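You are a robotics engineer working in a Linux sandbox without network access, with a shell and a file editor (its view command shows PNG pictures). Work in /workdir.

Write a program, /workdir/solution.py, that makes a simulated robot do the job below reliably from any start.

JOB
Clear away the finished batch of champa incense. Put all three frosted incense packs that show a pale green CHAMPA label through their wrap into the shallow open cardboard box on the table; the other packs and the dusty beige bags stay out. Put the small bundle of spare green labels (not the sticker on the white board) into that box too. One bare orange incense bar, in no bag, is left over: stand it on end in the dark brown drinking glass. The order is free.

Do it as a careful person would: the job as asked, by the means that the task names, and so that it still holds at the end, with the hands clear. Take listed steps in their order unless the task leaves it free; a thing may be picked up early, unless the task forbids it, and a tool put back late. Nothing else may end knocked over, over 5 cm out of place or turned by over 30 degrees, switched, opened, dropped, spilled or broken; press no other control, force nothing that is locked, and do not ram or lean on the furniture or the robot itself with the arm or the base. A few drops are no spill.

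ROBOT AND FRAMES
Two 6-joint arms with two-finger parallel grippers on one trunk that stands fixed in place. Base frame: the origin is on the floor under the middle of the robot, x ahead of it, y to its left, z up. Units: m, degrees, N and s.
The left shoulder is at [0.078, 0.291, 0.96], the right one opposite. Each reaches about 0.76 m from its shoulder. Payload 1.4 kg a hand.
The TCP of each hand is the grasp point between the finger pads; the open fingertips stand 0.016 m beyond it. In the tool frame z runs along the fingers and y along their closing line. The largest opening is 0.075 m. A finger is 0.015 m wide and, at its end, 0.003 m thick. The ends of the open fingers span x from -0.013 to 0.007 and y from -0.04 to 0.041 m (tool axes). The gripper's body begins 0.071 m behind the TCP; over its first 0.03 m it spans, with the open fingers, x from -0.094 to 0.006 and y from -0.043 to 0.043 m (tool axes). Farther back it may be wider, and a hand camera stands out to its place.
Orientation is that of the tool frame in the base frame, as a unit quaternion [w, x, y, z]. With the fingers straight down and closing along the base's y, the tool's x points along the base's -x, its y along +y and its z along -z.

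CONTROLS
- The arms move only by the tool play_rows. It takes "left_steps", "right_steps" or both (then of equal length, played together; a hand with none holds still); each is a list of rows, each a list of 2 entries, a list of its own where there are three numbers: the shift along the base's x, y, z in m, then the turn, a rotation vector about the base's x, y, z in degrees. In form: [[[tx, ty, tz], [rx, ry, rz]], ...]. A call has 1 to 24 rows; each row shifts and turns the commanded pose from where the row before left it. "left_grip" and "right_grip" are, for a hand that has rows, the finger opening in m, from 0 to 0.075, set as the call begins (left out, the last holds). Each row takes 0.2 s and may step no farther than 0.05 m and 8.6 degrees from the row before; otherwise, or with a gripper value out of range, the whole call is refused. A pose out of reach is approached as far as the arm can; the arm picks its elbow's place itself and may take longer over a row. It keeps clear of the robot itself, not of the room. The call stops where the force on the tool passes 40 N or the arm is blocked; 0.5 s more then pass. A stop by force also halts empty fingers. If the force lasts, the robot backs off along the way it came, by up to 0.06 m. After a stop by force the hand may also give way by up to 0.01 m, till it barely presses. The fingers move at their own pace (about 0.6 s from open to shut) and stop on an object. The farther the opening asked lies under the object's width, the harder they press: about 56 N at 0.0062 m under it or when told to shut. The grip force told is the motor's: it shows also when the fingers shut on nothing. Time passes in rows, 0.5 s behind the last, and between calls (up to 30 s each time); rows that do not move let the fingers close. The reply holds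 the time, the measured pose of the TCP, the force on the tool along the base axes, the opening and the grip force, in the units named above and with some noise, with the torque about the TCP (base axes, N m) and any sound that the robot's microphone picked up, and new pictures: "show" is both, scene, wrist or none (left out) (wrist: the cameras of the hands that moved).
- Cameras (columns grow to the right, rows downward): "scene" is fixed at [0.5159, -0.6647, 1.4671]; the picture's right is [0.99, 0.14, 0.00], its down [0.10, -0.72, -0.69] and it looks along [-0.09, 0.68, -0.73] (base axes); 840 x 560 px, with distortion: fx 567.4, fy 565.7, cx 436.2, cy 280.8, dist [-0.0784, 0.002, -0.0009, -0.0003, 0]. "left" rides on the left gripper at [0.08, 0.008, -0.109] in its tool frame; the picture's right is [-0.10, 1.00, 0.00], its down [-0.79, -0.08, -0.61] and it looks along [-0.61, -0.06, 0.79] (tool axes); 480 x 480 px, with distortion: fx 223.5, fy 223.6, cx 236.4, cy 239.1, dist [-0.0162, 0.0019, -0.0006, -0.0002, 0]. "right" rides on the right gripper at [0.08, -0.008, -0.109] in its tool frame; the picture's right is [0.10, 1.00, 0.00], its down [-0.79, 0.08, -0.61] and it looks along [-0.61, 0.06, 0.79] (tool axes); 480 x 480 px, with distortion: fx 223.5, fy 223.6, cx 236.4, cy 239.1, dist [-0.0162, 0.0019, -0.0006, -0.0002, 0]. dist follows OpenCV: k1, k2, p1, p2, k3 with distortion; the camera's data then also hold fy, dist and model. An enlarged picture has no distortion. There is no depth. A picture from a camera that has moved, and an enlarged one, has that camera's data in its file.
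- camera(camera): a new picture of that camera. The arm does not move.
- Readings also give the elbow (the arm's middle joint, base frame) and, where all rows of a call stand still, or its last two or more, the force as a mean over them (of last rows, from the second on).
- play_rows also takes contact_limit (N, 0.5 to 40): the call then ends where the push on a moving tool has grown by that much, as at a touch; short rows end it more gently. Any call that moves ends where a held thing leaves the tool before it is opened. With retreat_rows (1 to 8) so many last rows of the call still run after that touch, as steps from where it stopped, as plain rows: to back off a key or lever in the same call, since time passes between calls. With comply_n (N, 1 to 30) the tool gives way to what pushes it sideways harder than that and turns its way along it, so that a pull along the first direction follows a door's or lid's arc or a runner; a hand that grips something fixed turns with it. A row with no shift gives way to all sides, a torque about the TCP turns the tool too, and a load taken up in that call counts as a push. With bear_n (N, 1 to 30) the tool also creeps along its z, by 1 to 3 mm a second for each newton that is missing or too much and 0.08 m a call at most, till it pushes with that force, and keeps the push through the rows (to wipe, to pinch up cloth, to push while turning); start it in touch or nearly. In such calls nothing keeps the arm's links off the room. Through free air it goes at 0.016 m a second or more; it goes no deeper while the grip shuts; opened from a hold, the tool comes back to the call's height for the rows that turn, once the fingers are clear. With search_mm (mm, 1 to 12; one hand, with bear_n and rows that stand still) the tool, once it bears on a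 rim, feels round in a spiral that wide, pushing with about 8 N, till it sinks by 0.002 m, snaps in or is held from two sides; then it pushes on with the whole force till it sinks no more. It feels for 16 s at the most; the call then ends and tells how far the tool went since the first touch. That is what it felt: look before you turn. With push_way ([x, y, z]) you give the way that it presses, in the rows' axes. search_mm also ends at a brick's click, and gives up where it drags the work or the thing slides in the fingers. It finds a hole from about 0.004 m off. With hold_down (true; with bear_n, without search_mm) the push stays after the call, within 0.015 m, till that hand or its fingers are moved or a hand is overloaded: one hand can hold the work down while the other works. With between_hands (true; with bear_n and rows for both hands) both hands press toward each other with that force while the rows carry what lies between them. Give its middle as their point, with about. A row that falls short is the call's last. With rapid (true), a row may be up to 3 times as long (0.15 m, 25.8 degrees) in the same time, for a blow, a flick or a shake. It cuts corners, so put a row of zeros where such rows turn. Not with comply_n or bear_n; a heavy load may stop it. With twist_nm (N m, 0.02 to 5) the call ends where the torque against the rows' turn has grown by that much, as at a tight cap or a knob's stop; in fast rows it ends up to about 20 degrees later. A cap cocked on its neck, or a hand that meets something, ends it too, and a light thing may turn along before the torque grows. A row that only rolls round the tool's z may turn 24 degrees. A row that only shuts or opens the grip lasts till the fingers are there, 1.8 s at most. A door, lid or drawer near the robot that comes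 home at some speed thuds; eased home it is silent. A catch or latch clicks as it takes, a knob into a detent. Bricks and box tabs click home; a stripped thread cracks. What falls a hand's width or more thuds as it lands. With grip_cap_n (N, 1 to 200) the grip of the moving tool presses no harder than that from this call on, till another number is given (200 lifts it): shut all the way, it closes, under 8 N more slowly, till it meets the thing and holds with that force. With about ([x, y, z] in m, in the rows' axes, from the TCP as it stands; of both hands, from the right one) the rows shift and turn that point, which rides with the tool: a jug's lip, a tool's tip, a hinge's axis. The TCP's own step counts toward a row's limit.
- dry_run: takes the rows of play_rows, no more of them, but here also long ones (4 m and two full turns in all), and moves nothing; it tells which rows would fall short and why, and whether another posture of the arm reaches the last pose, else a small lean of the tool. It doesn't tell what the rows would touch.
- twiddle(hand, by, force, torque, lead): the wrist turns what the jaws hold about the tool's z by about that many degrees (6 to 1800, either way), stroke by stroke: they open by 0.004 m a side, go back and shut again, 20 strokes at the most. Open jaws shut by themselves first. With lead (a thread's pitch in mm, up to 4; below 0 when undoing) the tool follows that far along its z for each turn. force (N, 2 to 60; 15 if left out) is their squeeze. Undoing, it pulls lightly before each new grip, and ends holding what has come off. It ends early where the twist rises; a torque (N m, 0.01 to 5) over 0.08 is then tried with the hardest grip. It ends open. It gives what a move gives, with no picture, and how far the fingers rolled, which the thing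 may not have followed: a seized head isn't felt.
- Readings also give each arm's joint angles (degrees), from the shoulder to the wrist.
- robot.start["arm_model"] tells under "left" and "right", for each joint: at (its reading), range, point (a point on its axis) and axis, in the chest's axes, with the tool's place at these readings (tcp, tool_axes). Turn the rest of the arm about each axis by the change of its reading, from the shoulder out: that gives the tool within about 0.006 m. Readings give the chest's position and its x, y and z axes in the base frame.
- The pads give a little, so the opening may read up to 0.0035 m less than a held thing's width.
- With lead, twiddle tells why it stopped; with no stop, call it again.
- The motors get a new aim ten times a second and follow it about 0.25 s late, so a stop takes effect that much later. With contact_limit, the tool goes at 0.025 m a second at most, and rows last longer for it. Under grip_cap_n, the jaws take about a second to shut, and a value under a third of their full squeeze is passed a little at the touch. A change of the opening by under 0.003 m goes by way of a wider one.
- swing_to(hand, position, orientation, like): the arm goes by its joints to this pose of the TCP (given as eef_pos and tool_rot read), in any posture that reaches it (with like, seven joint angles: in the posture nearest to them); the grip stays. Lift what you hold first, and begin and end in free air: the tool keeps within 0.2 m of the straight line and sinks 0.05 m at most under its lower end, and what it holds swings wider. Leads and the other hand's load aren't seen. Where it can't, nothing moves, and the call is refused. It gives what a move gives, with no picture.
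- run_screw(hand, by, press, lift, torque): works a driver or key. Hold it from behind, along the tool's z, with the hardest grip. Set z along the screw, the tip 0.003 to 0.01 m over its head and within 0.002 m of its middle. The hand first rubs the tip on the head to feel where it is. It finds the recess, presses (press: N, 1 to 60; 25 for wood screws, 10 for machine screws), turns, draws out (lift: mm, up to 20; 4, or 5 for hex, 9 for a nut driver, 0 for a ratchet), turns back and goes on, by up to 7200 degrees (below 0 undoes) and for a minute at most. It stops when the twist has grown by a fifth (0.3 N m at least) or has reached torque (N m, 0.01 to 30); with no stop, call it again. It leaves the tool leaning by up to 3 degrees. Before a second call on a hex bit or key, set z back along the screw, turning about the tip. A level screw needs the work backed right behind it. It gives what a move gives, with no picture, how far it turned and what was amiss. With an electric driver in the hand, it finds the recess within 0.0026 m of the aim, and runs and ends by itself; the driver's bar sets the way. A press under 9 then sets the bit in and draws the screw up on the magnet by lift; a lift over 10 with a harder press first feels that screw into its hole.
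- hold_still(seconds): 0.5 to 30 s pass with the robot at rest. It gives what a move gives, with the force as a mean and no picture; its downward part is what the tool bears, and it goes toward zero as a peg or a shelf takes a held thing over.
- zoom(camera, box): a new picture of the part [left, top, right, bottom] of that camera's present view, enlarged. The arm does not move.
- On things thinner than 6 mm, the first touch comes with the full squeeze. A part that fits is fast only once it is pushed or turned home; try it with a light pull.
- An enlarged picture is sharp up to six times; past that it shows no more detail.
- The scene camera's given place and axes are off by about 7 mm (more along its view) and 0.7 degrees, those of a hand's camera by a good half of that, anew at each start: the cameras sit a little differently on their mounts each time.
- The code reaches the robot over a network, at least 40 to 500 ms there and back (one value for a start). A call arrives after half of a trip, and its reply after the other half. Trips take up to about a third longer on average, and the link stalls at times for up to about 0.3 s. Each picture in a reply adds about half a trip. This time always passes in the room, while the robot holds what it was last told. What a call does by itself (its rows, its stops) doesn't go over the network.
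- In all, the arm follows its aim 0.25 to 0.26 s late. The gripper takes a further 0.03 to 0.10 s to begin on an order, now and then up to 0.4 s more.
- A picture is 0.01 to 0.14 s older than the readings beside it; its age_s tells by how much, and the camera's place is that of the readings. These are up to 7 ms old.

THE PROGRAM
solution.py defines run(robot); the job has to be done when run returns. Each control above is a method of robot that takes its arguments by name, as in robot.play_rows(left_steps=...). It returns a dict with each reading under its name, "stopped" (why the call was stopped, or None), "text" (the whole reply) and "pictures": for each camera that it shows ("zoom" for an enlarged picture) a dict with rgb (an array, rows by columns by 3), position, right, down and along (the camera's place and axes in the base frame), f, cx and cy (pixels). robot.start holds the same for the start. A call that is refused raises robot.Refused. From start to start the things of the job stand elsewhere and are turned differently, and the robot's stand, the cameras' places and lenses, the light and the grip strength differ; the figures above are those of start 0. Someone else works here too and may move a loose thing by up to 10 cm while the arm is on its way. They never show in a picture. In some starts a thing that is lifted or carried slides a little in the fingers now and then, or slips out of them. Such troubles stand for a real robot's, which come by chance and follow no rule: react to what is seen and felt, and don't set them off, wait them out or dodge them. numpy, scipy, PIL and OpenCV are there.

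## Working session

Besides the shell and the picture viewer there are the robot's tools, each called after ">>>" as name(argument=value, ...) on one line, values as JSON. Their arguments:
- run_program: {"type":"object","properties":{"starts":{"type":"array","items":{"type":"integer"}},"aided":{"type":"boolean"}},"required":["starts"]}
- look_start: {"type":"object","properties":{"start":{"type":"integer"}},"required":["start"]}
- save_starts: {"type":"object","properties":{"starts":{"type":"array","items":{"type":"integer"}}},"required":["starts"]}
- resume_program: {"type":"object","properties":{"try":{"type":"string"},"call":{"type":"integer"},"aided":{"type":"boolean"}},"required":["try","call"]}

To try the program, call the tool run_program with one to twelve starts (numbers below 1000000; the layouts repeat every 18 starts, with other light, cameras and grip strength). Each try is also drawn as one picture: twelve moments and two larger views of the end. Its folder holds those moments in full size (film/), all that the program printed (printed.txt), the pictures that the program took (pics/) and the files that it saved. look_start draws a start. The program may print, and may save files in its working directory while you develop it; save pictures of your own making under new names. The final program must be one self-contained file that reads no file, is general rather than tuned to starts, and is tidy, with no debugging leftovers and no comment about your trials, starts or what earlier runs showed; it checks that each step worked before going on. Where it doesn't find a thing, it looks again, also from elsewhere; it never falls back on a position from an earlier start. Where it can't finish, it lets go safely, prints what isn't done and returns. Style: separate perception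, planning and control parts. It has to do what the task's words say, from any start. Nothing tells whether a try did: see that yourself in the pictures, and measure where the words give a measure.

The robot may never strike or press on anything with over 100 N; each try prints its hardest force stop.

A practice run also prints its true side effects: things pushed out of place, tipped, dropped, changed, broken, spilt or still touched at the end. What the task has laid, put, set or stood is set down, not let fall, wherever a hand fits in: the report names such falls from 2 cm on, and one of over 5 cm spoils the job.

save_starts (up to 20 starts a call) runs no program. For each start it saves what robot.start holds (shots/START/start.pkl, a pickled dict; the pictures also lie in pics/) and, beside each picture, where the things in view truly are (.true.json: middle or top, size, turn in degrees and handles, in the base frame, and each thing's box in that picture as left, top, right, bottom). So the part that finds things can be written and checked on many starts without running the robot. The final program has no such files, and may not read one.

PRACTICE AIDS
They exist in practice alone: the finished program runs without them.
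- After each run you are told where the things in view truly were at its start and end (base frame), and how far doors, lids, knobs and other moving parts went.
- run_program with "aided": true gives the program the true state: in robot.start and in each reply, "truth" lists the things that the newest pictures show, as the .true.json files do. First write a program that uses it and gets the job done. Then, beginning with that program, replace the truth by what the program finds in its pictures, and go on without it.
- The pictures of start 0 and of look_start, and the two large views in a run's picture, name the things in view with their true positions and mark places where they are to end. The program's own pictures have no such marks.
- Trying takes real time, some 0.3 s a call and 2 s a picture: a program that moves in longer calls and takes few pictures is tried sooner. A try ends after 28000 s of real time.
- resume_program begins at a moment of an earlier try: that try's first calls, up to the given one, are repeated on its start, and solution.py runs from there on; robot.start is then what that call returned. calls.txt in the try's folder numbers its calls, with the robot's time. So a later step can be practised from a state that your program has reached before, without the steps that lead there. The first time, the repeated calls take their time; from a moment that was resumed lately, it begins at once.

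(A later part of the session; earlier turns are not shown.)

```bash
cd /workdir/runs; cut -c1-260 008_start49/trace.txt
```

```text
   #1 left rows 7 wall 31/31 t 2.0 p [426. 160. 943.] F [-9.  3. -3.] w 0.0748 
   #2 left rows 11 wall 38/69 t 5.0 p [ 202.  442. 1016.] F [3. 1. 2.] w 0.0748 
calibrate edge 0.247 [[0.5, 0.3, -1.0, 1.0, 1.8, -1.5], [0.4, 0.3, 0.6, -1.3, 0.5, -3.3]]
find_holders (True, True) box [ 409. -131.] -86 s0.75 glass [596. -98.] 0 s0.70
survey box [ 409. -131.] -86 s0.75 | glass [596. -98.] 0 s0.70 | bowl [ 385. -482.] 0 s0.89 | bowl [607. 237.] 0 s0.80 | pack [434. 147.] -6 s0.88 | pack [427. 110.] -6 s0.86 | pack [421. 188.] -6 s0.75 | bar [369.  28.] 0 s0.91 | bundle [555.  41.] 15 s0.93
next_action ==== put bar [369.  28.] 0 s0.91 right pitch -21 at [298.  30. 767.] open 30 to [ 585. -102.  910.] cost 4.6
   #6 right rows 24 wall 87/202 t 31.8 p [297.  24. 839.] F [-1. -4.  1.] w 0.03 
locate n 70 shift [-2. -6. -5.] own [-0.2, 0.3, 0.7, 0.3, -0.3, -0.0]
find_holders (True, True) box [ 409. -131.] -86 s0.69 glass [596. -99.] 0 s0.69
confirm bar [376.  27.] -2 s0.70 | wrist: bar [376.  27.] -2 s0.70
   #7 right rows 2 wall 7/209 t 33.7 p [304.  36. 800.] F [-1. -4.  0.] w 0.03 
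   #8 right rows 2 wall 8/217 t 34.7 p [310.  37. 774.] F [-0. -2.  2.] w 0.03 
touch_down height -0.8 off [ 1.  3. -1.]
   #9 right rows 1 wall 2/219 t 35.7 p [310.  35. 773.] F [-1. -2.  3.] w 0.0132 
   #10 right rows 3 wall 10/229 t 36.9 p [307.  33. 850.] F [ 2.  3. -2.] w 0.0132 
   #11 right rows 24 wall 84/313 t 42.7 p [ 582. -104. 1091.] F [-4. -1. -0.] w 0.0132 
find_holders (True, True) box [ 409. -134.] -86 s0.74 glass [596. -99.] 0 s0.70
find_bar_foot [ 1. -5.  5.] s0.81 expected foot [ 594. -101.  932.] top [ 595. -100. 1102.]
   #13 right rows 3 wall 11/327 t 44.4 p [ 583. -100. 1068.] F [ 0. -1.  2.] w 0.0132 
find_bar_foot [ 1. -4.  4.] s0.80 expected foot [595. -97. 908.] top [ 596.  -96. 1078.]
   #15 right rows 4 wall 18/347 t 46.1 p [588. -98. 939.] F [1. 0. 1.] w 0.0132 
   #16 right rows 2 wall 8/355 t 47.2 p [584. -99. 904.] F [1. 1. 2.] w 0.0132 
   #17 right rows 2 wall 7/363 t 48.2 p [586. -99. 900.] F [-0. -1.  4.] w 0.0132 
touch_down height -9.1 off [ 1. -1. -9.]
   #18 right rows 1 wall 2/365 t 49.3 p [585. -98. 899.] F [-0. -1.  3.] w 0.0435 
   #19 right rows 4 wall 18/383 t 50.7 p [ 584. -101. 1003.] F [-2. -1. -2.] w 0.0435 
   #20 right rows 16 wall 56/439 t 54.9 p [ 199. -436. 1024.] F [ 2. -0.  2.] w 0.0435 
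find_holders (True, True) box [ 409. -133.] -86 s0.76 glass [596. -98.] 0 s0.58
bar_in_glass 0.68
find_holders (True, True) box [ 409. -133.] -86 s0.75 glass [596. -98.] 0 s0.58
survey box [ 409. -133.] -86 s0.75 | glass [596. -98.] 0 s0.58 | bowl [ 385. -482.] 0 s0.89 | bowl [607. 237.] 0 s0.81 | pack [434. 147.] -6 s0.88 | pack [427. 110.] -6 s0.88 | bundle [555.  41.] 19 s0.95
next_action ==== push pack [434. 147.] -6 s0.88 left pitch 15 at [539. 135. 766.] open 8 to [406. 150. 766.] cost 2.6
   #24 left rows 17 wall 64/516 t 67.7 p [538. 133. 839.] F [-5.  2. -0.] w 0.0082 
locate n 145 shift [-1.  2.  1.] own [-0.1, -0.1, -0.0, 0.4, 0.3, 0.1]
find_holders (True, False) box [ 409. -132.] -86 s0.55 glass [596. -98.] 0 s0.58
confirm pack [436. 147.] -7 s0.60 | wrist: None
   #26 left rows 3 wall 13/532 t 70.5 p [543. 132. 793.] F [ 8. -4.  1.] w 0.0082 
   #27 left rows 2 wall 9/541 t 71.5 p [542. 132. 768.] F [0. 1. 3.] w 0.0083 
touch_down height 3.5 off [2. 0. 3.]
   #28 left rows 4 wall 16/558 t 72.9 p [422. 142. 768.] F [ 6. -1.  1.] w 0.0082 
   #29 left rows 3 wall 15/572 t 74.1 p [420. 142. 844.] F [ 2.  0. -1.] w 0.0082 
   #30 left rows 13 wall 45/617 t 77.6 p [ 202.  434. 1013.] F [ 0. -1. -2.] w 0.0082 
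find_holders (True, True) box [ 409. -133.] -86 s0.76 glass [596. -98.] 0 s0.58
survey box [ 409. -133.] -86 s0.76 | glass [596. -98.] 0 s0.58 | bowl [ 385. -482.] 0 s0.89 | bowl [607. 237.] 0 s0.81 | pack [316. 162.] -7 s0.94 | pack [427. 110.] -6 s0.92 | bundle [555.  41.] 19 s0.95
next_action ==== put pack [316. 162.] -7 s0.94 right pitch -15 at [315. 162. 767.] open 69 to [ 379. -149.  771.] cost 0.6
   #33 right rows 13 wall 52/680 t 87.9 p [ 518. -172. 1017.] F [-0. -0.  1.] w 0.0694 
   #34 right rows 13 wall 40/720 t 91.1 p [314. 158. 847.] F [-2. -8. -0.] w 0.0694 
locate n 92 shift [-2. -5. -8.] own [-0.1, 0.5, 0.7, 0.3, -0.2, 0.1]
find_holders (True, True) box [ 409. -133.] -86 s0.69 glass [596. -98.] 0 s0.58
confirm pack [316. 164.] -7 s0.87 | wrist: pack [316. 164.] -7 s0.87
   #35 right rows 2 wall 9/730 t 93.4 p [318. 168. 812.] F [-0. -0.  1.] w 0.0694 
   #36 right rows 2 wall 7/737 t 94.4 p [319. 166. 778.] F [-1. -1.  2.] w 0.0694 
touch_down height -1.1 off [-0.  1. -1.]
   #37 right rows 1 wall 2/740 t 95.7 p [318. 166. 775.] F [-1. -2.  2.] w 0.0336 
   #38 right rows 3 wall 13/753 t 96.8 p [316. 161. 849.] F [ 0.  1. -2.] w 0.0336 
   #39 right rows 13 wall 165/918 t 100.7 p [ 374. -151.  871.] F [ 3.  3. -1.] w 0.0336 
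find_holders (True, True) box [ 409. -134.] -86 s0.59 glass [596. -98.] 0 s0.58
locate n 39 shift [-3.  1.  0.] own [-0.1, -0.2, -0.0, 0.5, -1.2, -0.0]
   #40 right rows 3 wall 111/1030 t 103.2 p [ 379. -148.  802.] F [1. 0. 0.] w 0.0336 
   #41 right rows 2 wall 8/1038 t 104.2 p [ 379. -152.  774.] F [-0.  0.  5.] w 0.0336 
touch_down height -1.2 off [-0. -0. -1.]
   #42 right rows 1 wall 2/1041 t 105.2 p [ 380. -151.  773.] F [-0.  0.  2.] w 0.046 
   #43 right rows 4 wall 31/1072 t 106.6 p [ 379. -151.  881.] F [ 0.  0. -2.] w 0.046 
   #44 right rows 15 wall 202/1275 t 110.6 p [ 196. -437. 1022.] F [ 0.  1. -1.] w 0.046 
find_holders (True, True) box [ 409. -133.] -86 s0.81 glass [596. -98.] 0 s0.58
covers_box_floor 0.6599522021167634
find_holders (True, True) box [ 409. -133.] -86 s0.81 glass [596. -98.] 0 s0.58
survey box [ 409. -133.] -86 s0.81 | glass [596. -98.] 0 s0.58 | bowl [ 385. -483.] 0 s0.89 | bowl [607. 237.] 0 s0.81 | pack [426. 105.] -3 s0.93 | bundle [555.  41.] 19 s0.95
next_action ==== put pack [426. 105.] -3 s0.93 right pitch 27 at [396. 107. 766.] open 72 to [ 442. -175.  770.] cost 1.0
   #47 right rows 20 wall 54/1343 t 124.0 p [396. 106. 844.] F [-3. -4.  0.] w 0.0717 
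locate n 81 shift [ 5. -4. -2.] own [-0.4, 0.4, -0.2, -0.2, 0.5, -1.5]
find_holders (False, True) box [ 409. -133.] -86 s0.81 glass [596. -98.] 0 s0.57
confirm pack [428. 107.] -3 s0.87 | wrist: pack [428. 107.] -3 s0.87
   #48 right rows 2 wall 9/1354 t 127.0 p [398. 112. 806.] F [0. 1. 1.] w 0.0717 
   #49 right rows 2 wall 7/1361 t 128.0 p [396. 113. 771.] F [1. 2. 4.] w 0.0718 
touch_down height -1.7 off [ 1.  0. -2.]
   #50 right rows 1 wall 3/1365 t 129.7 p [397. 113. 771.] F [-1. -2.  3.] w 0.0358 
   #51 right rows 4 wall 27/1392 t 131.1 p [396. 109. 844.] F [-5. -8. -2.] w 0.0358 
   #52 right rows 15 wall 159/1552 t 135.2 p [ 439. -179.  876.] F [2. 1. 0.] w 0.0358 
find_holders (True, True) box [ 409. -134.] -86 s0.76 glass [596. -98.] 0 s0.58
locate n 16 shift [-3.  2.  2.] own [-0.3, -0.3, 0.2, 0.5, -1.4, 0.3]
   #53 right rows 3 wall 10/1563 t 137.3 p [ 444. -178.  801.] F [1. 1. 1.] w 0.0358 
   #54 right rows 2 wall 6/1569 t 138.3 p [ 442. -179.  770.] F [-1. -1.  6.] w 0.0358 
touch_down height -1.6 off [-1. -0. -2.]
   #55 right rows 1 wall 1/1570 t 139.3 p [ 444. -178.  771.] F [ 0. -0.  4.] w 0.0473 
   #56 right rows 4 wall 9/1580 t 140.7 p [ 442. -179.  879.] F [ 1.  1. -2.] w 0.0473 
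   #57 right rows 16 wall 31/1611 t 144.9 p [ 201. -436. 1026.] F [ 2. -0.  2.] w 0.0473 
find_holders (True, True) box [ 408. -133.] -86 s0.84 glass [596. -98.] 0 s0.58
covers_box_floor 0.6531459597572661
find_holders (True, True) box [ 408. -133.] -86 s0.85 glass [596. -98.] 0 s0.58
survey box [ 408. -133.] -86 s0.85 | glass [596. -98.] 0 s0.58 | bowl [ 385. -483.] 0 s0.88 | bowl [607. 237.] 0 s0.81 | bundle [555.  41.] 19 s0.95
next_action ==== put bundle [555.  41.] 19 s0.95 left pitch 42 at [552.  48. 765.] open 75 to [ 385. -134.  783.] cost 2.0
   #60 left rows 17 wall 33/1651 t 153.8 p [551.  51. 839.] F [-5.  2.  1.] w 0.0748 
locate n 77 shift [2. 1. 1.] own [-0.2, -0.0, -0.2, -0.0, 0.2, 0.2]
find_holders (True, False) box [ 408. -132.] -86 s0.56 glass [596. -98.] 0 s0.58
confirm bundle [554.  39.] 19 s0.79 | wrist: bundle [554.  39.] 19 s0.79
   #61 left rows 3 wall 8/1660 t 155.9 p [551.  47. 794.] F [-3.  1.  2.] w 0.0748 
   #62 left rows 2 wall 6/1666 t 156.9 p [553.  46. 769.] F [-6.  3.  5.] w 0.0748 
touch_down height 5.2 off [5. 1. 5.]
   #63 left rows 1 wall 3/1669 t 158.4 p [551.  44. 769.] F [-5.  3.  5.] w 0.047 
   #64 left rows 4 wall 8/1677 t 159.9 p [551.  47. 843.] F [ 7. -2. -1.] w 0.047 
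   #65 left rows 13 wall 24/1702 t 163.4 p [ 384. -133.  882.] F [-3.  6. -1.] w 0.047 
find_holders (True, True) box [ 408. -134.] -86 s0.71 glass [596. -98.] 0 s0.59
locate n 41 shift [-2. -1. -9.] own [0.1, 0.9, 0.2, -0.3, -0.5, 0.4]
   #66 left rows 3 wall 7/1710 t 165.4 p [ 387. -137.  819.] F [-2.  5.  2.] w 0.047 
   #67 left rows 2 wall 5/1715 t 166.4 p [ 390. -140.  790.] F [ 0. -1.  3.] w 0.047 
touch_down height 1.6 off [ 2. -4.  2.]
   #68 left rows 1 wall 1/1716 t 167.4 p [ 391. -140.  789.] F [-1.  1.  5.] w 0.0591 
   #69 left rows 4 wall 9/1725 t 168.9 p [ 391. -139.  894.] F [ 0.  3. -2.] w 0.0591 
   #70 left rows 20 wall 37/1763 t 173.8 p [ 205.  438. 1014.] F [2. 1. 1.] w 0.0591 
find_holders (True, True) box [ 408. -133.] -86 s0.85 glass [596. -98.] 0 s0.58
covers_box_floor 0.8677248677248677
find_holders (True, True) box [ 408. -133.] -86 s0.85 glass [596. -98.] 0 s0.58
survey box [ 408. -133.] -86 s0.85 | glass [596. -98.] 0 s0.58 | bowl [ 385. -482.] 0 s0.88 | bowl [607. 237.] 0 s0.80 | pack [426. 190.] -7 s0.77
next_action ==== put pack [426. 190.] -7 s0.77 left pitch 27 at [408. 192. 766.] open 75 to [ 406. -101.  795.] cost 1.8
   #74 left rows 12 wall 23/1793 t 181.5 p [409. 189. 837.] F [0. 0. 2.] w 0.0746 
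locate n 104 shift [-4.  3.  3.] own [-0.2, -1.0, 0.4, 0.9, 0.0, -0.2]
find_holders (True, True) box [ 408. -132.] -86 s0.68 glass [596. -98.] 0 s0.58
confirm pack [430. 188.] -8 s0.57 | wrist: pack [430. 188.] -8 s0.57
   #75 left rows 3 wall 8/1802 t 183.9 p [415. 187. 789.] F [-4.  1.  3.] w 0.0746 
   #76 left rows 2 wall 5/1807 t 184.9 p [415. 186. 766.] F [-5.  2. 13.] w 0.0744 
touch_down height 4.1 off [3. 0. 4.]
   #77 left rows 1 wall 2/1808 t 186.7 p [416. 186. 766.] F [-2.  2. 10.] w 0.0417 
   #78 left rows 4 wall 9/1818 t 188.1 p [414. 188. 839.] F [ 4. -1. -2.] w 0.0417 
   #79 left rows 12 wall 24/1842 t 191.5 p [406. -99. 894.] F [-6.  6. -2.] w 0.0417 
find_holders (True, True) box [ 408. -133.] -86 s0.47 glass [596. -98.] 0 s0.59
locate n 37 shift [ 3. -2. -4.] own [-0.1, 0.6, -0.1, -0.9, 0.3, 0.2]
   #80 left rows 3 wall 8/1851 t 193.6 p [ 404. -100.  826.] F [ 0. -0.  2.] w 0.0417 
   #81 left rows 2 wall 7/1857 t 194.7 p [ 406. -106.  803.] F [ 1. -1.  3.] w 0.0417 
touch_down height 4.4 off [ 4. -6.  4.]
   #82 left rows 1 wall 1/1859 t 195.7 p [ 405. -105.  800.] F [-0. -0.  3.] w 0.0536 
   #83 left rows 4 wall 8/1866 t 197.1 p [ 408. -106.  904.] F [-1.  2. -2.] w 0.0536 
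   #84 left rows 19 wall 39/1905 t 201.8 p [ 205.  437. 1015.] F [2. 2. 2.] w 0.0536 
find_holders (True, True) box [ 408. -133.] -86 s0.82 glass [596. -98.] 0 s0.58
covers_box_floor 0.9488636363636364
find_holders (True, True) box [ 408. -133.] -86 s0.83 glass [596. -98.] 0 s0.58
survey box [ 408. -133.] -86 s0.83 | glass [596. -98.] 0 s0.58 | bowl [ 385. -483.] 0 s0.88 | bowl [607. 237.] 0 s0.81
```

```bash
cd /workdir/runs; for s in 36 37 39 43 44 45 50 53; do echo "== $s"; grep -n -B7 -A2 "row 2" 008_start$s/trace.txt | cut -c1-230 | head -22; done
```

```text
== 36
76-survey box [ 401. -215.] 70 s0.74 | glass [614. -46.] 0 s0.69 | bowl [ 418. -479.] 0 s0.89 | bowl [650. 235.] 0 s0.83 | pack [476. 147.] -7 s0.92 | pack [464. 189.] -7 s0.79 | bundle [676. 135.] -71 s0.92
77-next_action ==== push pack [464. 189.] -7 s0.79 left pitch 20 at [568. 176. 766.] open 8 to [455. 190. 766.] cost 2.6
78-   #58 left rows 16 wall 94/1439 t 136.2 p [575. 175. 848.] F [-5.  1. -1.] w 0.009 
79-locate n 88 shift [-2. -2.  2.] own [0.2, -0.1, -0.3, 0.6, -0.4, 0.3]
80-find_holders (True, False) box [ 403. -214.] 70 s0.61 glass [614. -46.] 0 s0.69
81-confirm pack [463. 190.] -6 s0.57 | wrist: None
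82-   #60 left rows 3 wall 89/1549 t 139.2 p [580. 176. 807.] F [-0. -1.  2.] w 0.009 
83:   #61 left rows 2 wall 7/1556 t 140.3 p [577. 176. 773.] F [ 1. -1.  0.] w 0.009 stopped in row 2 (left hand): the force on the tool passed its limit at 40 N (the readings are from after the stop); the commanded pose is now th
84-   #62 left rows 4 wall 10/1566 t 141.7 p [574. 177. 874.] F [ 2. -0. -3.] w 0.009 
85-   #63 left rows 15 wall 32/1598 t 145.6 p [ 208.  444. 1022.] F [2. 0. 1.] w 0.009 
--
108-touch_down height -3.5 off [-0. -0. -4.]
109-   #79 left rows 1 wall 2/1765 t 186.3 p [483. 145. 767.] F [-5.  1.  2.] w 0.0335 
110-   #80 left rows 3 wall 9/1773 t 187.5 p [480. 146. 840.] F [ 1. -0. -0.] w 0.0335 
111-   #81 left rows 6 wall 13/1787 t 189.6 p [410.  10. 843.] F [-5.  4.  0.] w 0.0335 
112-find_holders (False, True) box [ 400. -213.] 70 s0.56 glass [614. -46.] 0 s0.68
113-locate n 73 shift [-2.  0.  1.] own [0.2, -0.2, 0.1, 0.3, 0.3, 0.2]
114-   #82 left rows 3 wall 6/1793 t 191.7 p [414.   7. 798.] F [ 0. -1.  2.] w 0.0335 
115:   #83 left rows 2 wall 5/1799 t 192.8 p [415.   6. 770.] F [ 2. -0. -0.] w 0.0335 stopped in row 2 (left hand): the force on the tool passed its limit at 40 N (the readings are from after the stop); the commanded pose is now 
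116-   #84 left rows 4 wall 9/1808 t 194.1 p [412.   8. 872.] F [-0.  0. -2.] w 0.0335 
117-new_goal ==== shift pack [476. 148.] -7 s0.67 left pitch 3 at [474. 149. 766.] open 69 to [413.  59. 766.] cost 4.0
== 37
5-survey box [ 381. -164.] 7 s0.79 | glass [609. -82.] 0 s0.74 | bowl [ 383. -477.] 0 s0.88 | bowl [610. 235.] 0 s0.74 | pack [428. 115.] -6 s0.90 | pack [434. 153.] -5 s0.78 | pack [421. 192.] -5 s0.71 | bar [381.   4.] -12 s0.89
6-next_action ==== put bar [381.   4.] -12 s0.89 right pitch -15 at [312.  18. 767.] open 46 to [597. -82. 909.] cost 2.3
7-   #8 right rows 23 wall 85/196 t 38.5 p [309.  14. 835.] F [-2. -4.  0.] w 0.0461 
8-locate n 65 shift [-1.  2. -2.] own [0.1, 0.8, -1.0, 0.8, -0.5, 0.1]
9-find_holders (True, True) box [ 381. -167.] 7 s0.82 glass [609. -82.] 0 s0.75
10-confirm bar [382.   1.] -12 s0.80 | wrist: bar [382.   1.] -12 s0.80
11-   #9 right rows 2 wall 9/206 t 40.9 p [312.  15. 791.] F [1. 1. 1.] w 0.0461 
12:   #10 right rows 2 wall 9/215 t 42.3 p [317.   9. 764.] F [-0.  0.  2.] w 0.0461 stopped in row 2 (right hand): the force on the tool passed its limit at 40 N (the readings are from after the stop); the commanded pose is now t
13-   #11 right rows 4 wall 15/231 t 43.9 p [316.   6. 870.] F [ 0.  0. -2.] w 0.0461 
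14-   #12 right rows 13 wall 50/281 t 47.7 p [ 452. -299.  948.] F [ 4. -0. -1.] w 0.0461 
== 39
73-survey box [ 398. -206.] -2 s0.67 | glass [680. -51.] 0 s0.76 | bowl [ 425. -429.] 0 s0.89 | bowl [659. 281.] 0 s0.84 | pack [478. 160.] -6 s0.93 | pack [473. 238.] -7 s0.70 | bundle [649. 181.] 71 s0.62
74-next_action ==== shift pack [473. 238.] -7 s0.70 left pitch -3 at [471. 238. 766.] open 65 to [343.  39. 766.] cost 1.6
75-   #61 left rows 13 wall 29/1529 t 167.5 p [472. 240. 839.] F [-8.  1.  0.] w 0.0656 
76-locate n 135 shift [ 2. -2.  0.] own [0.1, 0.2, -0.4, -0.0, -0.2, 0.1]
77-find_holders (True, True) box [ 398. -206.] -2 s0.70 glass [680. -51.] 0 s0.76
78-confirm pack [470. 238.] -7 s0.62 | wrist: pack [470. 238.] -7 s0.62
79-   #62 left rows 3 wall 8/1538 t 170.4 p [472. 240. 796.] F [ 4. -1.  1.] w 0.0656 
80:   #63 left rows 2 wall 5/1543 t 171.7 p [468. 241. 767.] F [1. 1. 0.] w 0.0656 stopped in row 2 (left hand): the force on the tool passed its limit at 40 N (the readings are from after the stop); the commanded pose is now the 
81-   #64 left rows 4 wall 9/1552 t 173.2 p [466. 242. 873.] F [-2. -1. -2.] w 0.0656 
82-   #65 left rows 13 wall 25/1578 t 177.0 p [ 201.  443. 1020.] F [3. 2. 2.] w 0.0656 
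--
128-survey box [ 398. -206.] -2 s0.70 | glass [680. -51.] 0 s0.75 | bowl [ 425. -429.] 0 s0.89 | bowl [659. 281.] 0 s0.84 | pack [478. 161.] -7 s0.93 | pack [473. 239.] -6 s0.73 | bundle [649. 181.] 71 s0.63
129-next_action ==== shift pack [478. 161.] -7 s0.93 left pitch 3 at [487. 159. 766.] open 72 to [423.  13. 766.] cost 1.6
130-   #101 left rows 14 wall 30/1912 t 267.8 p [484. 161. 841.] F [-6.  2. -0.] w 0.0717 
131-locate n 109 shift [-1. -1.  1.] own [0.1, -0.0, -0.2, 0.3, -0.2, 0.1]
132-find_holders (True, True) box [ 398. -206.] -2 s0.72 glass [680. -51.] 0 s0.75
133-confirm pack [473. 161.] -7 s0.65 | wrist: pack [473. 161.] -7 s0.65
134-   #102 left rows 3 wall 7/1919 t 270.5 p [486. 162. 796.] F [1. 0. 2.] w 0.0717 
135:   #103 left rows 2 wall 6/1925 t 271.8 p [485. 162. 767.] F [-0.  0.  0.] w 0.0716 stopped in row 2 (left hand): the force on the tool passed its limit at 40 N (the readings are from after the stop); the commanded pose is now
136-   #104 left rows 4 wall 9/1934 t 273.4 p [481. 165. 870.] F [-2.  0. -2.] w 0.0717 
137-   #105 left rows 13 wall 23/1957 t 277.1 p [ 201.  445. 1021.] F [3. 0. 1.] w 0.0717 
== 43
63-survey box [ 393. -252.] -72 s0.70 | glass [ 632. -112.] 0 s0.67 | bowl [ 380. -482.] 0 s0.89 | bowl [615. 235.] 0 s0.84 | bowl [ 576. -169.] 0 s0.54 | pack [434. 111.] -6 s0.91 | pack [439. 148.] -6 s0.88 | pack [429. 188.] -6
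64-next_action ==== push pack [439. 148.] -6 s0.88 left pitch -0 at [321. 161. 766.] open 8 to [482. 143. 766.] cost 2.3
65-   #44 left rows 12 wall 42/1240 t 133.6 p [316. 161. 833.] F [-1.  1.  2.] w 0.0084 
66-locate n 113 shift [-0.  2.  2.] own [-0.1, -0.5, 0.2, 0.3, 0.2, 0.0]
67-find_holders (True, True) box [ 393. -252.] -72 s0.70 glass [ 632. -112.] 0 s0.66
68-confirm pack [440. 147.] -6 s0.87 | wrist: None
69-   #46 left rows 3 wall 10/1255 t 136.7 p [320. 158. 788.] F [1. 0. 2.] w 0.0084 
70:   #47 left rows 2 wall 23/1279 t 137.9 p [316. 159. 766.] F [1. 0. 1.] w 0.0084 stopped in row 2 (left hand): the force on the tool passed its limit at 40 N (the readings are from after the stop); the commanded pose is now the
71-   #48 left rows 4 wall 39/1318 t 139.4 p [317. 161. 869.] F [-0. -1. -2.] w 0.0084 
72-   #49 left rows 12 wall 119/1437 t 143.1 p [ 197.  436. 1014.] F [ 2.  0. -1.] w 0.0084 
== 44
5-survey box [ 418. -167.] -20 s0.66 | glass [638.  13.] 0 s0.74 | bowl [ 430. -431.] 0 s0.90 | bowl [664. 284.] 0 s0.82 | pack [489. 196.] -7 s0.84 | pack [481. 161.] -7 s0.80 | pack [477. 238.] -8 s0.80 | bar [418.  60.] 31 s0.9
6-next_action ==== put bar [418.  60.] 31 s0.90 left pitch 3 at [476.  95. 766.] open 46 to [636.  13. 907.] cost 2.2
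7-   #9 left rows 15 wall 57/160 t 26.6 p [473.  99. 828.] F [-2.  0.  1.] w 0.0461 
8-locate n 120 shift [-7. -5. -8.] own [1.1, 0.1, 1.7, -0.8, 0.6, 1.2]
9-find_holders (False, True) box [ 418. -167.] -20 s0.66 glass [639.  13.] 0 s0.49
10-confirm bar [419.  59.] 32 s0.70 | wrist: bar [419.  59.] 32 s0.70
11-   #10 left rows 2 wall 9/170 t 28.8 p [483. 102. 791.] F [ 1. -1.  1.] w 0.0461 
12:   #11 left rows 2 wall 11/180 t 29.9 p [484. 101. 767.] F [-0. -0.  0.] w 0.0461 stopped in row 2 (left hand): the force on the tool passed its limit at 40 N (the readings are from after the stop); the commanded pose is now th
13-   #12 left rows 4 wall 17/197 t 31.3 p [482. 103. 864.] F [-1.  0. -2.] w 0.0461 
14-   #13 left rows 17 wall 57/254 t 35.2 p [ 223.  446. 1027.] F [4. 3. 4.] w 0.0461 
== 45
75-survey box [ 460. -272.] 0 s0.66 | glass [606. -58.] 0 s0.70 | bowl [ 385. -480.] 0 s0.89 | bowl [610. 237.] 0 s0.84 | bundle [586. 146.] -75 s0.70
76-next_action ==== shift bundle [586. 146.] -75 s0.70 left pitch 39 at [579. 143. 765.] open 73 to [293. -84. 765.] cost 2.5
77-   #58 left rows 16 wall 35/1456 t 143.9 p [573. 144. 834.] F [-4.  2.  1.] w 0.0725 
78-locate n 37 shift [-2.  2. -0.] own [0.0, -0.1, 0.2, 0.4, 0.6, 0.2]
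79-find_holders (True, True) box [ 460. -272.] 0 s0.65 glass [606. -58.] 0 s0.70
80-confirm bundle [593. 146.] -75 s0.60 | wrist: bundle [593. 146.] -75 s0.60
81-   #59 left rows 3 wall 7/1463 t 146.2 p [584. 142. 792.] F [-1.  1.  0.] w 0.0725 
82:   #60 left rows 2 wall 5/1468 t 147.5 p [584. 141. 764.] F [-0. -0.  1.] w 0.0725 stopped in row 2 (left hand): the force on the tool passed its limit at 40 N (the readings are from after the stop); the commanded pose is now t
83-   #61 left rows 4 wall 9/1477 t 149.1 p [582. 142. 867.] F [-0.  0. -1.] w 0.0725 
84-   #62 left rows 15 wall 27/1504 t 153.2 p [ 202.  439. 1019.] F [ 1. -1.  1.] w 0.0725 
--
116-survey box [ 460. -272.] 0 s0.64 | glass [606. -58.] 0 s0.70 | bowl [ 385. -480.] 0 s0.89 | bowl [610. 237.] 0 s0.84 | pack [436. 146.] -6 s0.91 | pack [425. 188.] -6 s0.83 | bundle [293. -95.] 7 s0.90
117-next_action ==== push pack [425. 188.] -6 s0.83 left pitch 10 at [531. 177. 766.] open 8 to [397. 191. 766.] cost 2.5
118-   #88 left rows 14 wall 31/1788 t 222.4 p [525. 181. 838.] F [3. 0. 1.] w 0.0085 
119-locate n 86 shift [-1.  2.  1.] own [-0.0, -0.0, -0.1, 0.6, 0.4, 0.2]
120-find_holders (True, True) box [ 460. -272.] 0 s0.65 glass [606. -58.] 0 s0.69
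121-confirm None | wrist: pack [431. 185.] -3 s0.39
122-   #90 left rows 3 wall 8/1798 t 225.6 p [529. 180. 794.] F [-3.  1.  2.] w 0.0085 
123:   #91 left rows 2 wall 6/1804 t 226.9 p [529. 178. 767.] F [ 4. -0.  0.] w 0.0085 stopped in row 2 (left hand): the force on the tool passed its limit at 40 N (the readings are from after the stop); the commanded pose is now 
124-   #92 left rows 4 wall 8/1812 t 228.5 p [526. 180. 864.] F [-5.  1. -3.] w 0.0085 
125-   #93 left rows 14 wall 27/1839 t 232.4 p [ 198.  436. 1019.] F [ 3. -1.  0.] w 0.0085 
== 50
52-survey box [ 443. -146.] -90 s0.84 | glass [617. -19.] 0 s0.70 | bowl [ 384. -425.] 0 s0.88 | bowl [614. 283.] 0 s0.78 | pack [432. 162.] -5 s0.93 | pack [426. 240.] -6 s0.79 | bundle [521.  36.] -7 s0.74
53-next_action ==== put pack [432. 162.] -5 s0.93 left pitch 33 at [401. 165. 766.] open 72 to [ 413. -102.  770.] cost 1.2
54-   #43 left rows 13 wall 42/751 t 125.3 p [401. 168. 841.] F [-1. -0.  1.] w 0.0718 
55-locate n 74 shift [-1.  2. -2.] own [-0.2, 0.2, 0.2, 0.0, -0.2, -0.4]
56-find_holders (True, True) box [ 443. -147.] -90 s0.83 glass [617. -19.] 0 s0.71
57-confirm pack [432. 160.] -6 s0.80 | wrist: pack [432. 160.] -6 s0.80
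58-   #44 left rows 2 wall 10/762 t 128.2 p [402. 165. 798.] F [1. 0. 2.] w 0.0718 
59:   #45 left rows 2 wall 6/768 t 129.5 p [407. 164. 785.] F [-0.  0. -1.] w 0.0718 stopped in row 2 (left hand): the force on the tool passed its limit at 40 N (the readings are from after the stop); the commanded pose is now th
60-   #46 left rows 4 wall 13/780 t 131.2 p [400. 168. 872.] F [ 0.  0. -2.] w 0.0718 
61-   #47 left rows 12 wall 134/915 t 134.8 p [ 194.  444. 1014.] F [ 1. -1.  0.] w 0.0718 
--
63-survey box [ 443. -146.] -90 s0.85 | glass [617. -19.] 0 s0.70 | bowl [ 384. -425.] 0 s0.89 | bowl [614. 283.] 0 s0.78 | pack [432. 162.] -5 s0.92 | pack [330. 210.] -5 s0.84 | pack [426. 240.] -6 s0.79 | bundle [521.  36.] -7 
64-next_action ==== shift pack [330. 210.] -5 s0.84 left pitch 3 at [316. 211. 766.] open 69 to [341.  68. 766.] cost 1.7
65-   #52 left rows 11 wall 59/1314 t 154.8 p [313. 212. 840.] F [-1.  1.  2.] w 0.0687 
66-locate n 73 shift [-0. -0.  0.] own [-0.1, -0.1, 0.1, 0.0, -0.2, -0.0]
67-find_holders (True, True) box [ 443. -146.] -90 s0.82 glass [617. -19.] 0 s0.70
68-confirm pack [335. 207.] -5 s0.68 | wrist: pack [335. 207.] -5 s0.68
69-   #53 left rows 3 wall 10/1326 t 157.8 p [321. 209. 793.] F [-1.  0.  2.] w 0.0687 
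70:   #54 left rows 2 wall 7/1333 t 159.2 p [318. 211. 766.] F [-0. -0.  1.] w 0.0687 stopped in row 2 (left hand): the force on the tool passed its limit at 40 N (the readings are from after the stop); the commanded pose is now t
71-   #55 left rows 4 wall 12/1345 t 160.9 p [315. 212. 871.] F [ 0.  1. -2.] w 0.0687 
72-   #56 left rows 11 wall 33/1379 t 164.5 p [ 201.  438. 1016.] F [ 1. -1. -1.] w 0.0687 
== 53
77-touch_down height 7.9 off [ 2. -1.  8.]
78-   #54 left rows 1 wall 1/1421 t 138.9 p [545. 126. 768.] F [ 4. -0.  5.] w 0.0341 
79-   #55 left rows 4 wall 10/1431 t 140.3 p [544. 127. 844.] F [-8.  3. -2.] w 0.0341 
80-   #56 left rows 14 wall 25/1456 t 144.1 p [318.  57. 826.] F [ 1. -0. -2.] w 0.0341 
81-find_holders (True, True) box [ 404. -246.] -9 s0.67 glass [ 624. -131.] 0 s0.53
82-locate n 46 shift [ 5.  2. -0.] own [-0.2, 0.2, -0.2, -0.2, 1.0, -0.3]
83-   #57 left rows 2 wall 6/1464 t 145.9 p [315.  52. 788.] F [-1.  1.  2.] w 0.034 
84:   #58 left rows 2 wall 5/1469 t 147.0 p [315.  51. 769.] F [1. 0. 1.] w 0.0343 stopped in row 2 (left hand): the force on the tool passed its limit at 40 N (the readings are from after the stop); the commanded pose is now the 
85-   #59 left rows 4 wall 9/1478 t 148.4 p [316.  50. 866.] F [ 1.  1. -3.] w 0.0343 
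86-new_goal ==== shift pack [525. 135.] -6 s0.76 left pitch 9 at [533. 134. 766.] open 69 to [317.  53. 766.] cost 4.0
87-   #60 left rows 3 wall 7/1486 t 150.3 p [319.  50. 837.] F [ 0. -0.  1.] w 0.0343 
88-find_holders (True, True) box [ 404. -246.] -9 s0.66 glass [ 624. -131.] 0 s0.55
89-locate n 1 shift [0. 0. 0.] own [0.0, 0.0, 0.0, 0.0, 0.0, 0.0]
90-   #61 left rows 2 wall 6/1492 t 152.2 p [317.  50. 790.] F [ 0. -0.  1.] w 0.0343 
91:   #62 left rows 2 wall 4/1497 t 153.2 p [318.  51. 768.] F [ 2. -2.  1.] w 0.0343 stopped in row 2 (left hand): the force on the tool passed its limit at 40 N (the readings are from after the stop); the commanded pose is now t
92-Traceback (most recent call last):
93-  File "solution.py", line 1673, in attempt
--
104-    return self.follow({hand: straight(hand, start, pose) + lead}, **options)
105-           ~~~~~~~~~~~^^^^^^^^^^^^^^^^^^^^^^^^^^^^^^^^^^^^^^^^^^^^^^^^^^^^^^^
106-  File "solution.py", line 1502, in follow
107-    self._play(steps, grips or {}, show if part is calls[-1] else "none")
```

```bash
cd /workdir/runs; for s in 36 38 39 41; do echo "== $s"; grep -E "^(next_action|new_goal|confirm|touch_down|bar_in|covers|find_bar|survey)|stopped|left the" 008_start$s/trace.txt | sed -E 's/box \[[^|]*\| glass [^|]*\|( bowl [^|]*\|)*//; s/next_action //; s/\[ +/[/g; s/\. +/ /g; s/\.\]/]/g' | cut -c1-170; done
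```

```text
== 36
survey  pack [351 82] -6 s0.93 | pack [476 147] -7 s0.92 | pack [464 189] -7 s0.79 | bar [458 18] -1 s0.89 | bundle [676 135] -71 s0.93
==== put pack [351 82] -6 s0.93 right pitch 3 at [348 82 766] open 72 to [369 -205 770] cost 0.2
confirm pack [350 83] -6 s0.94 | wrist: pack [350 83] -6 s0.94
touch_down height -0.1 off [-1 1 -0]
touch_down height -5.1 off [-1 0 -5]
covers_box_floor 0.5946236559139785
survey  pack [476 147] -7 s0.93 | pack [464 189] -7 s0.79 | bar [458 18] -1 s0.89 | bundle [676 135] -71 s0.92
==== shift bar [458 18] -1 s0.89 left pitch 9 at [455 18 766] open 46 to [407 20 766] cost 3.0
confirm bar [461 18] -1 s0.83 | wrist: bar [461 18] -1 s0.83
touch_down height -1.3 off [0 0 -1]
touch_down height -3.8 off [-0 0 -4]
survey  pack [476 147] -7 s0.92 | pack [464 189] -7 s0.78 | bar [408 20] -38 s0.89 | bundle [676 135] -71 s0.93
==== put bar [408 20] -38 s0.89 right pitch -9 at [353 63 767] open 46 to [602 -46 908] cost 1.8
confirm bar [409 18] -37 s0.79 | wrist: bar [409 18] -37 s0.79
touch_down height -0.8 off [1 1 -1]
find_bar_foot [-4 -7 6] s0.76 expected foot [612 -45 929] top [612 -44 1099]
find_bar_foot [-2 -8 6] s0.78 expected foot [615 -40 910] top [614 -40 1080]
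touch_down height -0.9 off [0 1 -1]
bar_in_glass 0.63
survey  pack [476 147] -7 s0.92 | pack [464 189] -7 s0.79 | bundle [676 135] -71 s0.92
==== push pack [464 189] -7 s0.79 left pitch 20 at [568 176 766] open 8 to [455 190 766] cost 2.6
confirm pack [463 190] -6 s0.57 | wrist: None
   #61 left rows 2 wall 7/1556 t 140.3 p [577 176 773] F [1 -1 0] w 0.009 stopped in row 2 (left hand): the force on the tool passed its limit at 40 N (the readings are f
survey  pack [476 147] -7 s0.93 | pack [464 189] -7 s0.79 | bundle [676 135] -71 s0.92
==== push pack [464 189] -7 s0.79 left pitch 20 at [568 176 766] open 8 to [435 193 766] cost 2.6
confirm pack [463 190] -6 s0.57 | wrist: None
touch_down height -1.6 off [-0 1 -2]
survey  pack [476 147] -7 s0.92 | pack [353 204] -6 s0.75 | bundle [676 135] -71 s0.92
==== shift pack [476 147] -7 s0.92 left pitch 3 at [473 147 766] open 69 to [405 16 766] cost 1.5
confirm pack [476 148] -7 s0.67 | wrist: pack [476 148] -7 s0.67
touch_down height -3.5 off [-0 -0 -4]
   #83 left rows 2 wall 5/1799 t 192.8 p [415 6 770] F [2 -0 -0] w 0.0335 stopped in row 2 (left hand): the force on the tool passed its limit at 40 N (the readings are f
new_goal ==== shift pack [476 148] -7 s0.67 left pitch 3 at [474 149 766] open 69 to [413 59 766] cost 4.0
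touch_down height -3.1 off [1 -0 -3]
survey  pack [414 55] -41 s0.94 | pack [353 204] -6 s0.76 | bundle [676 135] -71 s0.92
==== put pack [414 55] -41 s0.94 right pitch -3 at [415 54 766] open 69 to [429 -227 770] cost 0.3
confirm pack [415 57] -41 s0.82 | wrist: pack [415 57] -41 s0.82
touch_down height -1.1 off [-0 -1 -1]
   #100 right rows 11 wall 17/1976 t 229.2 p [456 -149 887] F [-4 -1 -1] w 0.0 stopped in row 9 (right hand): the held thing left the tool; the commanded pose is now the 
survey  pack [449 -44] -24 s0.93 | pack [353 204] -6 s0.75 | bundle [676 135] -71 s0.92
== 38
survey  pack [439 199] -7 s0.91 | pack [337 129] -0 s0.89 | pack [428 241] -8 s0.84 | bar [376 68] 12 s0.89 | bundle [597 201] 15 s0.76
==== put bar [376 68] 12 s0.89 left pitch -3 at [443 82 766] open 36 to [555 -44 907] cost 1.9
confirm bar [386 70] 11 s0.73 | wrist: bar [386 70] 11 s0.73
touch_down height 3.3 off [3 -1 3]
find_bar_foot [1 11 -12] s0.59 expected foot [560 -51 934] top [561 -51 1104]
find_bar_foot [1 11 -12] s0.58 expected foot [556 -62 927] top [557 -62 1097]
touch_down height 3.9 off [1 -1 4]
bar_in_glass 0.75
survey  pack [439 200] -7 s0.91 | pack [337 129] -0 s0.89 | pack [429 241] -7 s0.85 | bundle [597 201] 15 s0.76
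==== put pack [337 129] -0 s0.89 right pitch 15 at [333 129 766] open 72 to [329 -135 770] cost 0.4
confirm pack [332 129] 0 s0.76 | wrist: pack [332 129] 0 s0.76
touch_down height -0.2 off [1 1 -0]
touch_down height -4.6 off [-1 -0 -5]
covers_box_floor 0.721927317272356
survey  pack [439 200] -7 s0.91 | pack [428 241] -7 s0.85 | bundle [597 201] 15 s0.74
==== push pack [428 241] -7 s0.85 left pitch 10 at [533 227 766] open 8 to [420 242 766] cost 2.6
confirm None | wrist: pack [435 241] -7 s0.39
survey  pack [439 199] -7 s0.91 | bundle [597 201] 15 s0.75
==== put pack [439 199] -7 s0.91 left pitch 33 at [408 203 766] open 69 to [387 -114 770] cost 1.5
confirm pack [448 199] -7 s0.68 | wrist: pack [448 199] -7 s0.68
touch_down height 16.0 off [19 -2 16]
survey  pack [439 200] -7 s0.91 | pack [444 241] -7 s0.80 | bundle [597 201] 15 s0.74
==== push pack [444 241] -7 s0.80 left pitch 30 at [547 228 766] open 8 to [394 247 766] cost 3.0
confirm None | wrist: None
survey  pack [439 200] -7 s0.92 | pack [444 241] -6 s0.81 | bundle [597 201] 15 s0.74
== 39
survey  pack [477 160] -7 s0.90 | pack [485 196] -6 s0.77 | pack [474 237] -6 s0.73 | bar [499 59] 4 s0.88 | bundle [649 181] 71 s0.63
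==== shift bar [499 59] 4 s0.88 left pitch 15 at [494 59 766] open 46 to [382 3 766] cost 3.1
confirm bar [501 59] 3 s0.81 | wrist: bar [501 59] 3 s0.81
touch_down height 0.6 off [0 0 1]
touch_down height 1.0 off [2 -0 1]
survey  pack [477 160] -6 s0.90 | pack [485 196] -6 s0.81 | pack [474 237] -6 s0.76 | bar [384 3] -30 s0.90 | bundle [649 181] 71 s0.62
==== put bar [384 3] -30 s0.90 right pitch -9 at [324 38 767] open 46 to [669 -51 908] cost 1.8
confirm bar [381 4] -31 s0.75 | wrist: bar [381 4] -31 s0.75
touch_down height -2.8 off [-0 -1 -3]
find_bar_foot [-1 -0 1] s0.85 expected foot [677 -50 934] top [676 -49 1104]
find_bar_foot [-4 -3 4] s0.89 expected foot [679 -49 916] top [678 -49 1086]
touch_down height 2.7 off [2 0 3]
bar_in_glass 0.78
survey  pack [478 160] -7 s0.90 | pack [484 196] -7 s0.81 | pack [474 237] -7 s0.77 | bundle [649 181] 71 s0.63
==== push pack [484 196] -7 s0.81 left pitch 25 at [596 183 766] open 8 to [435 202 766] cost 2.2
confirm None | wrist: None
survey  pack [478 160] -7 s0.90 | pack [484 196] -7 s0.80 | pack [473 237] -7 s0.76 | bundle [649 181] 71 s0.62
==== push pack [484 196] -7 s0.80 left pitch 20 at [588 184 766] open 8 to [435 203 766] cost 2.2
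confirm None | wrist: None
touch_down height 2.1 off [-0 0 2]
survey  pack [478 160] -6 s0.93 | pack [473 238] -7 s0.70 | bundle [649 181] 71 s0.62
==== shift pack [473 238] -7 s0.70 left pitch -3 at [471 238 766] open 65 to [343 39 766] cost 1.6
confirm pack [470 238] -7 s0.62 | wrist: pack [470 238] -7 s0.62
   #63 left rows 2 wall 5/1543 t 171.7 p [468 241 767] F [1 1 0] w 0.0656 stopped in row 2 (left hand): the force on the tool passed its limit at 40 N (the readings are f
survey  pack [478 160] -6 s0.93 | pack [348 213] -7 s0.87 | pack [473 238] -7 s0.70 | bundle [649 181] 71 s0.62
==== shift pack [348 213] -7 s0.87 left pitch 9 at [345 214 766] open 69 to [410 35 766] cost 1.6
confirm pack [348 213] -7 s0.59 | wrist: pack [348 213] -7 s0.59
touch_down height -0.0 off [-0 0 -0]
touch_down height 0.4 off [1 -1 0]
survey  pack [478 161] -7 s0.93 | pack [410 29] -54 s0.93 | pack [474 239] -6 s0.71 | bundle [649 181] 71 s0.63
==== put pack [410 29] -54 s0.93 right pitch -3 at [411 28 766] open 69 to [395 -237 770] cost 0.3
confirm pack [413 34] -54 s0.91 | wrist: pack [413 34] -54 s0.91
touch_down height 0.2 off [-0 -0 0]
touch_down height -1.6 off [0 0 -2]
covers_box_floor 0.7374860956618465
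survey  pack [478 161] -7 s0.93 | pack [473 239] -6 s0.73 | bundle [649 181] 71 s0.63
==== shift pack [478 161] -7 s0.93 left pitch 3 at [487 159 766] open 72 to [423 13 766] cost 1.6
confirm pack [473 161] -7 s0.65 | wrist: pack [473 161] -7 s0.65
   #103 left rows 2 wall 6/1925 t 271.8 p [485 162 767] F [-0 0 0] w 0.0716 stopped in row 2 (left hand): the force on the tool passed its limit at 40 N (the readings are
survey  pack [478 161] -7 s0.93 | pack [473 239] -6 s0.73 | bundle [649 181] 71 s0.63
== 41
survey  pack [477 117] -6 s0.94 | pack [469 193] -5 s0.72 | pack [482 155] -6 s0.58 | bar [468 20] 0 s0.90 | bundle [686 138] 67 s0.84
==== shift bar [468 20] 0 s0.90 right pitch 15 at [406 20 766] open 36 to [348 108 766] cost 3.3
confirm bar [470 20] 0 s0.81 | wrist: bar [470 20] 0 s0.81
touch_down height -1.1 off [-1 -0 -1]
touch_down height -5.5 off [1 1 -5]
survey  bar [348 167] -84 s0.87 | bundle [686 138] 67 s0.85
==== put bar [348 167] -84 s0.87 left pitch -9 at [355 98 767] open 46 to [645 -65 908] cost 1.8
confirm bar [346 167] -85 s0.82 | wrist: bar [346 167] -85 s0.82
touch_down height -2.7 off [-1 1 -3]
find_bar_foot [1 11 -1] s0.75 expected foot [648 -70 925] top [650 -72 1095]
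find_bar_foot [3 14 -3] s0.79 expected foot [655 -78 920] top [653 -78 1090]
touch_down height -5.4 off [2 -1 -5]
bar_in_glass 0.80
survey  bundle [686 138] 67 s0.85
==== shift bundle [686 138] 67 s0.85 left pitch 42 at [685 136 765] open 63 to [392 22 765] cost 9.5
confirm bundle [691 137] 67 s0.62 | wrist: bundle [691 137] 67 s0.62
touch_down height 1.4 off [2 -1 1]
```

```bash
cd /workdir/runs/008_start41; ls . pics | head -80; sed -n 1,200p trace.txt | grep -n -E "survey|#" | cut -c1-120 | head -30
```

```text
.:
calls.txt
film
film.png
log.pkl
pics
printed.txt
solution.py
trace.txt

pics:
000_left.json
000_left.png
000_right.json
000_right.png
000_scene.json
000_scene.png
001_left.json
001_left.png
001_right.json
001_right.png
002_scene.json
002_scene.png
003_zoom.json
003_zoom.png
005_zoom.json
005_zoom.png
007_zoom.json
007_zoom.png
008_right.json
008_right.png
008_scene.json
008_scene.png
014_right.json
014_right.png
014_scene.json
014_scene.png
021_scene.json
021_scene.png
022_zoom.json
022_zoom.png
023_zoom.json
023_zoom.png
024_zoom.json
024_zoom.png
025_left.json
025_left.png
025_scene.json
025_scene.png
031_left.json
031_left.png
031_scene.json
031_scene.png
032_zoom.json
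032_zoom.png
033_scene.json
033_scene.png
034_zoom.json
034_zoom.png
041_scene.json
041_scene.png
042_zoom.json
042_zoom.png
043_zoom.json
043_zoom.png
044_left.json
044_left.png
044_scene.json
044_scene.png
1:   #1 left rows 6 wall 27/27 t 1.9 p [427. 159. 942.] F [-5.  2. -2.] w 0.0751 
2:   #2 left rows 11 wall 41/68 t 5.3 p [ 201.  442. 1021.] F [2. 1. 2.] w 0.0751 
5:survey box [ 470. -169.] -80 s0.75 | glass [653. -72.] 0 s0.74 | bowl [ 434. -476.] 0 s0.89 | bowl [657. 238.] 0 s0.81
7:   #6 right rows 18 wall 65/190 t 38.8 p [407.  20. 842.] F [-4. -4.  1.] w 0.0359 
11:   #7 right rows 2 wall 11/202 t 41.0 p [414.  25. 800.] F [ 0. -0.  2.] w 0.0359 
12:   #8 right rows 2 wall 12/214 t 42.3 p [411.  22. 770.] F [-2. -3.  3.] w 0.0359 
14:   #9 right rows 1 wall 2/215 t 43.5 p [412.  22. 770.] F [-1. -1.  3.] w 0.0136 
15:   #10 right rows 3 wall 11/226 t 44.9 p [410.  21. 846.] F [ 3.  2. -0.] w 0.0135 
16:   #11 right rows 14 wall 50/277 t 48.9 p [354. 109. 842.] F [-4. -6. -0.] w 0.0135 
19:   #12 right rows 2 wall 11/288 t 51.3 p [354. 119. 806.] F [-5. -7.  1.] w 0.0135 
20:   #13 right rows 2 wall 10/298 t 52.5 p [355. 122. 772.] F [1. 1. 3.] w 0.0135 
21:   #14 right rows 2 wall 7/305 t 53.8 p [355. 122. 771.] F [1. 1. 5.] w 0.0135 
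23:   #15 right rows 1 wall 2/307 t 55.0 p [358. 122. 772.] F [1. 0. 5.] w 0.0255 
24:   #16 right rows 4 wall 19/326 t 56.6 p [357. 119. 847.] F [ 1.  0. -1.] w 0.0255 
25:   #17 right rows 21 wall 73/400 t 62.0 p [ 203. -444. 1021.] F [ 3. -1.  2.] w 0.0255 
27:survey box [ 470. -169.] -80 s0.77 | glass [653. -72.] 0 s0.75 | bowl [ 434. -476.] 0 s0.89 | bowl [658. 238.] 0 s0.8
29:   #21 left rows 15 wall 53/464 t 72.9 p [355. 100. 841.] F [-1.  2.  1.] w 0.0459 
33:   #22 left rows 3 wall 15/480 t 75.5 p [357.  94. 798.] F [0. 0. 1.] w 0.0459 
34:   #23 left rows 2 wall 9/489 t 76.7 p [355.  96. 767.] F [-2.  3.  2.] w 0.0459 
36:   #24 left rows 1 wall 2/492 t 78.1 p [357.  95. 766.] F [-1.  1.  3.] w 0.0133 
37:   #25 left rows 3 wall 15/507 t 79.5 p [356.  98. 843.] F [-0.  1. -2.] w 0.0133 
38:   #26 left rows 15 wall 55/562 t 83.7 p [ 642.  -56. 1093.] F [-6.  3. -2.] w 0.0133 
41:   #28 left rows 3 wall 12/576 t 86.1 p [ 646.  -63. 1087.] F [1. 0. 4.] w 0.0133 
43:   #30 left rows 4 wall 18/596 t 88.4 p [646. -70. 955.] F [ 0. -0.  1.] w 0.0133 
44:   #31 left rows 2 wall 11/606 t 89.6 p [646. -72. 922.] F [ 2. -0.  2.] w 0.0132 
45:   #32 left rows 2 wall 8/614 t 90.8 p [647. -72. 920.] F [ 0. -1.  2.] w 0.0132 
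47:   #33 left rows 1 wall 2/616 t 92.0 p [647. -72. 918.] F [0. 0. 2.] w 0.0433 
48:   #34 left rows 4 wall 17/633 t 93.6 p [ 646.  -70. 1021.] F [ 0. -0. -1.] w 0.0433 
49:   #35 left rows 22 wall 75/709 t 99.1 p [ 203.  441. 1019.] F [1. 1. 2.] w 0.0433 
53:survey box [ 470. -168.] -80 s0.77 | glass [654. -72.] 0 s0.75 | bowl [ 434. -476.] 0 s0.89 | bowl [658. 238.] 0 s0.8
```

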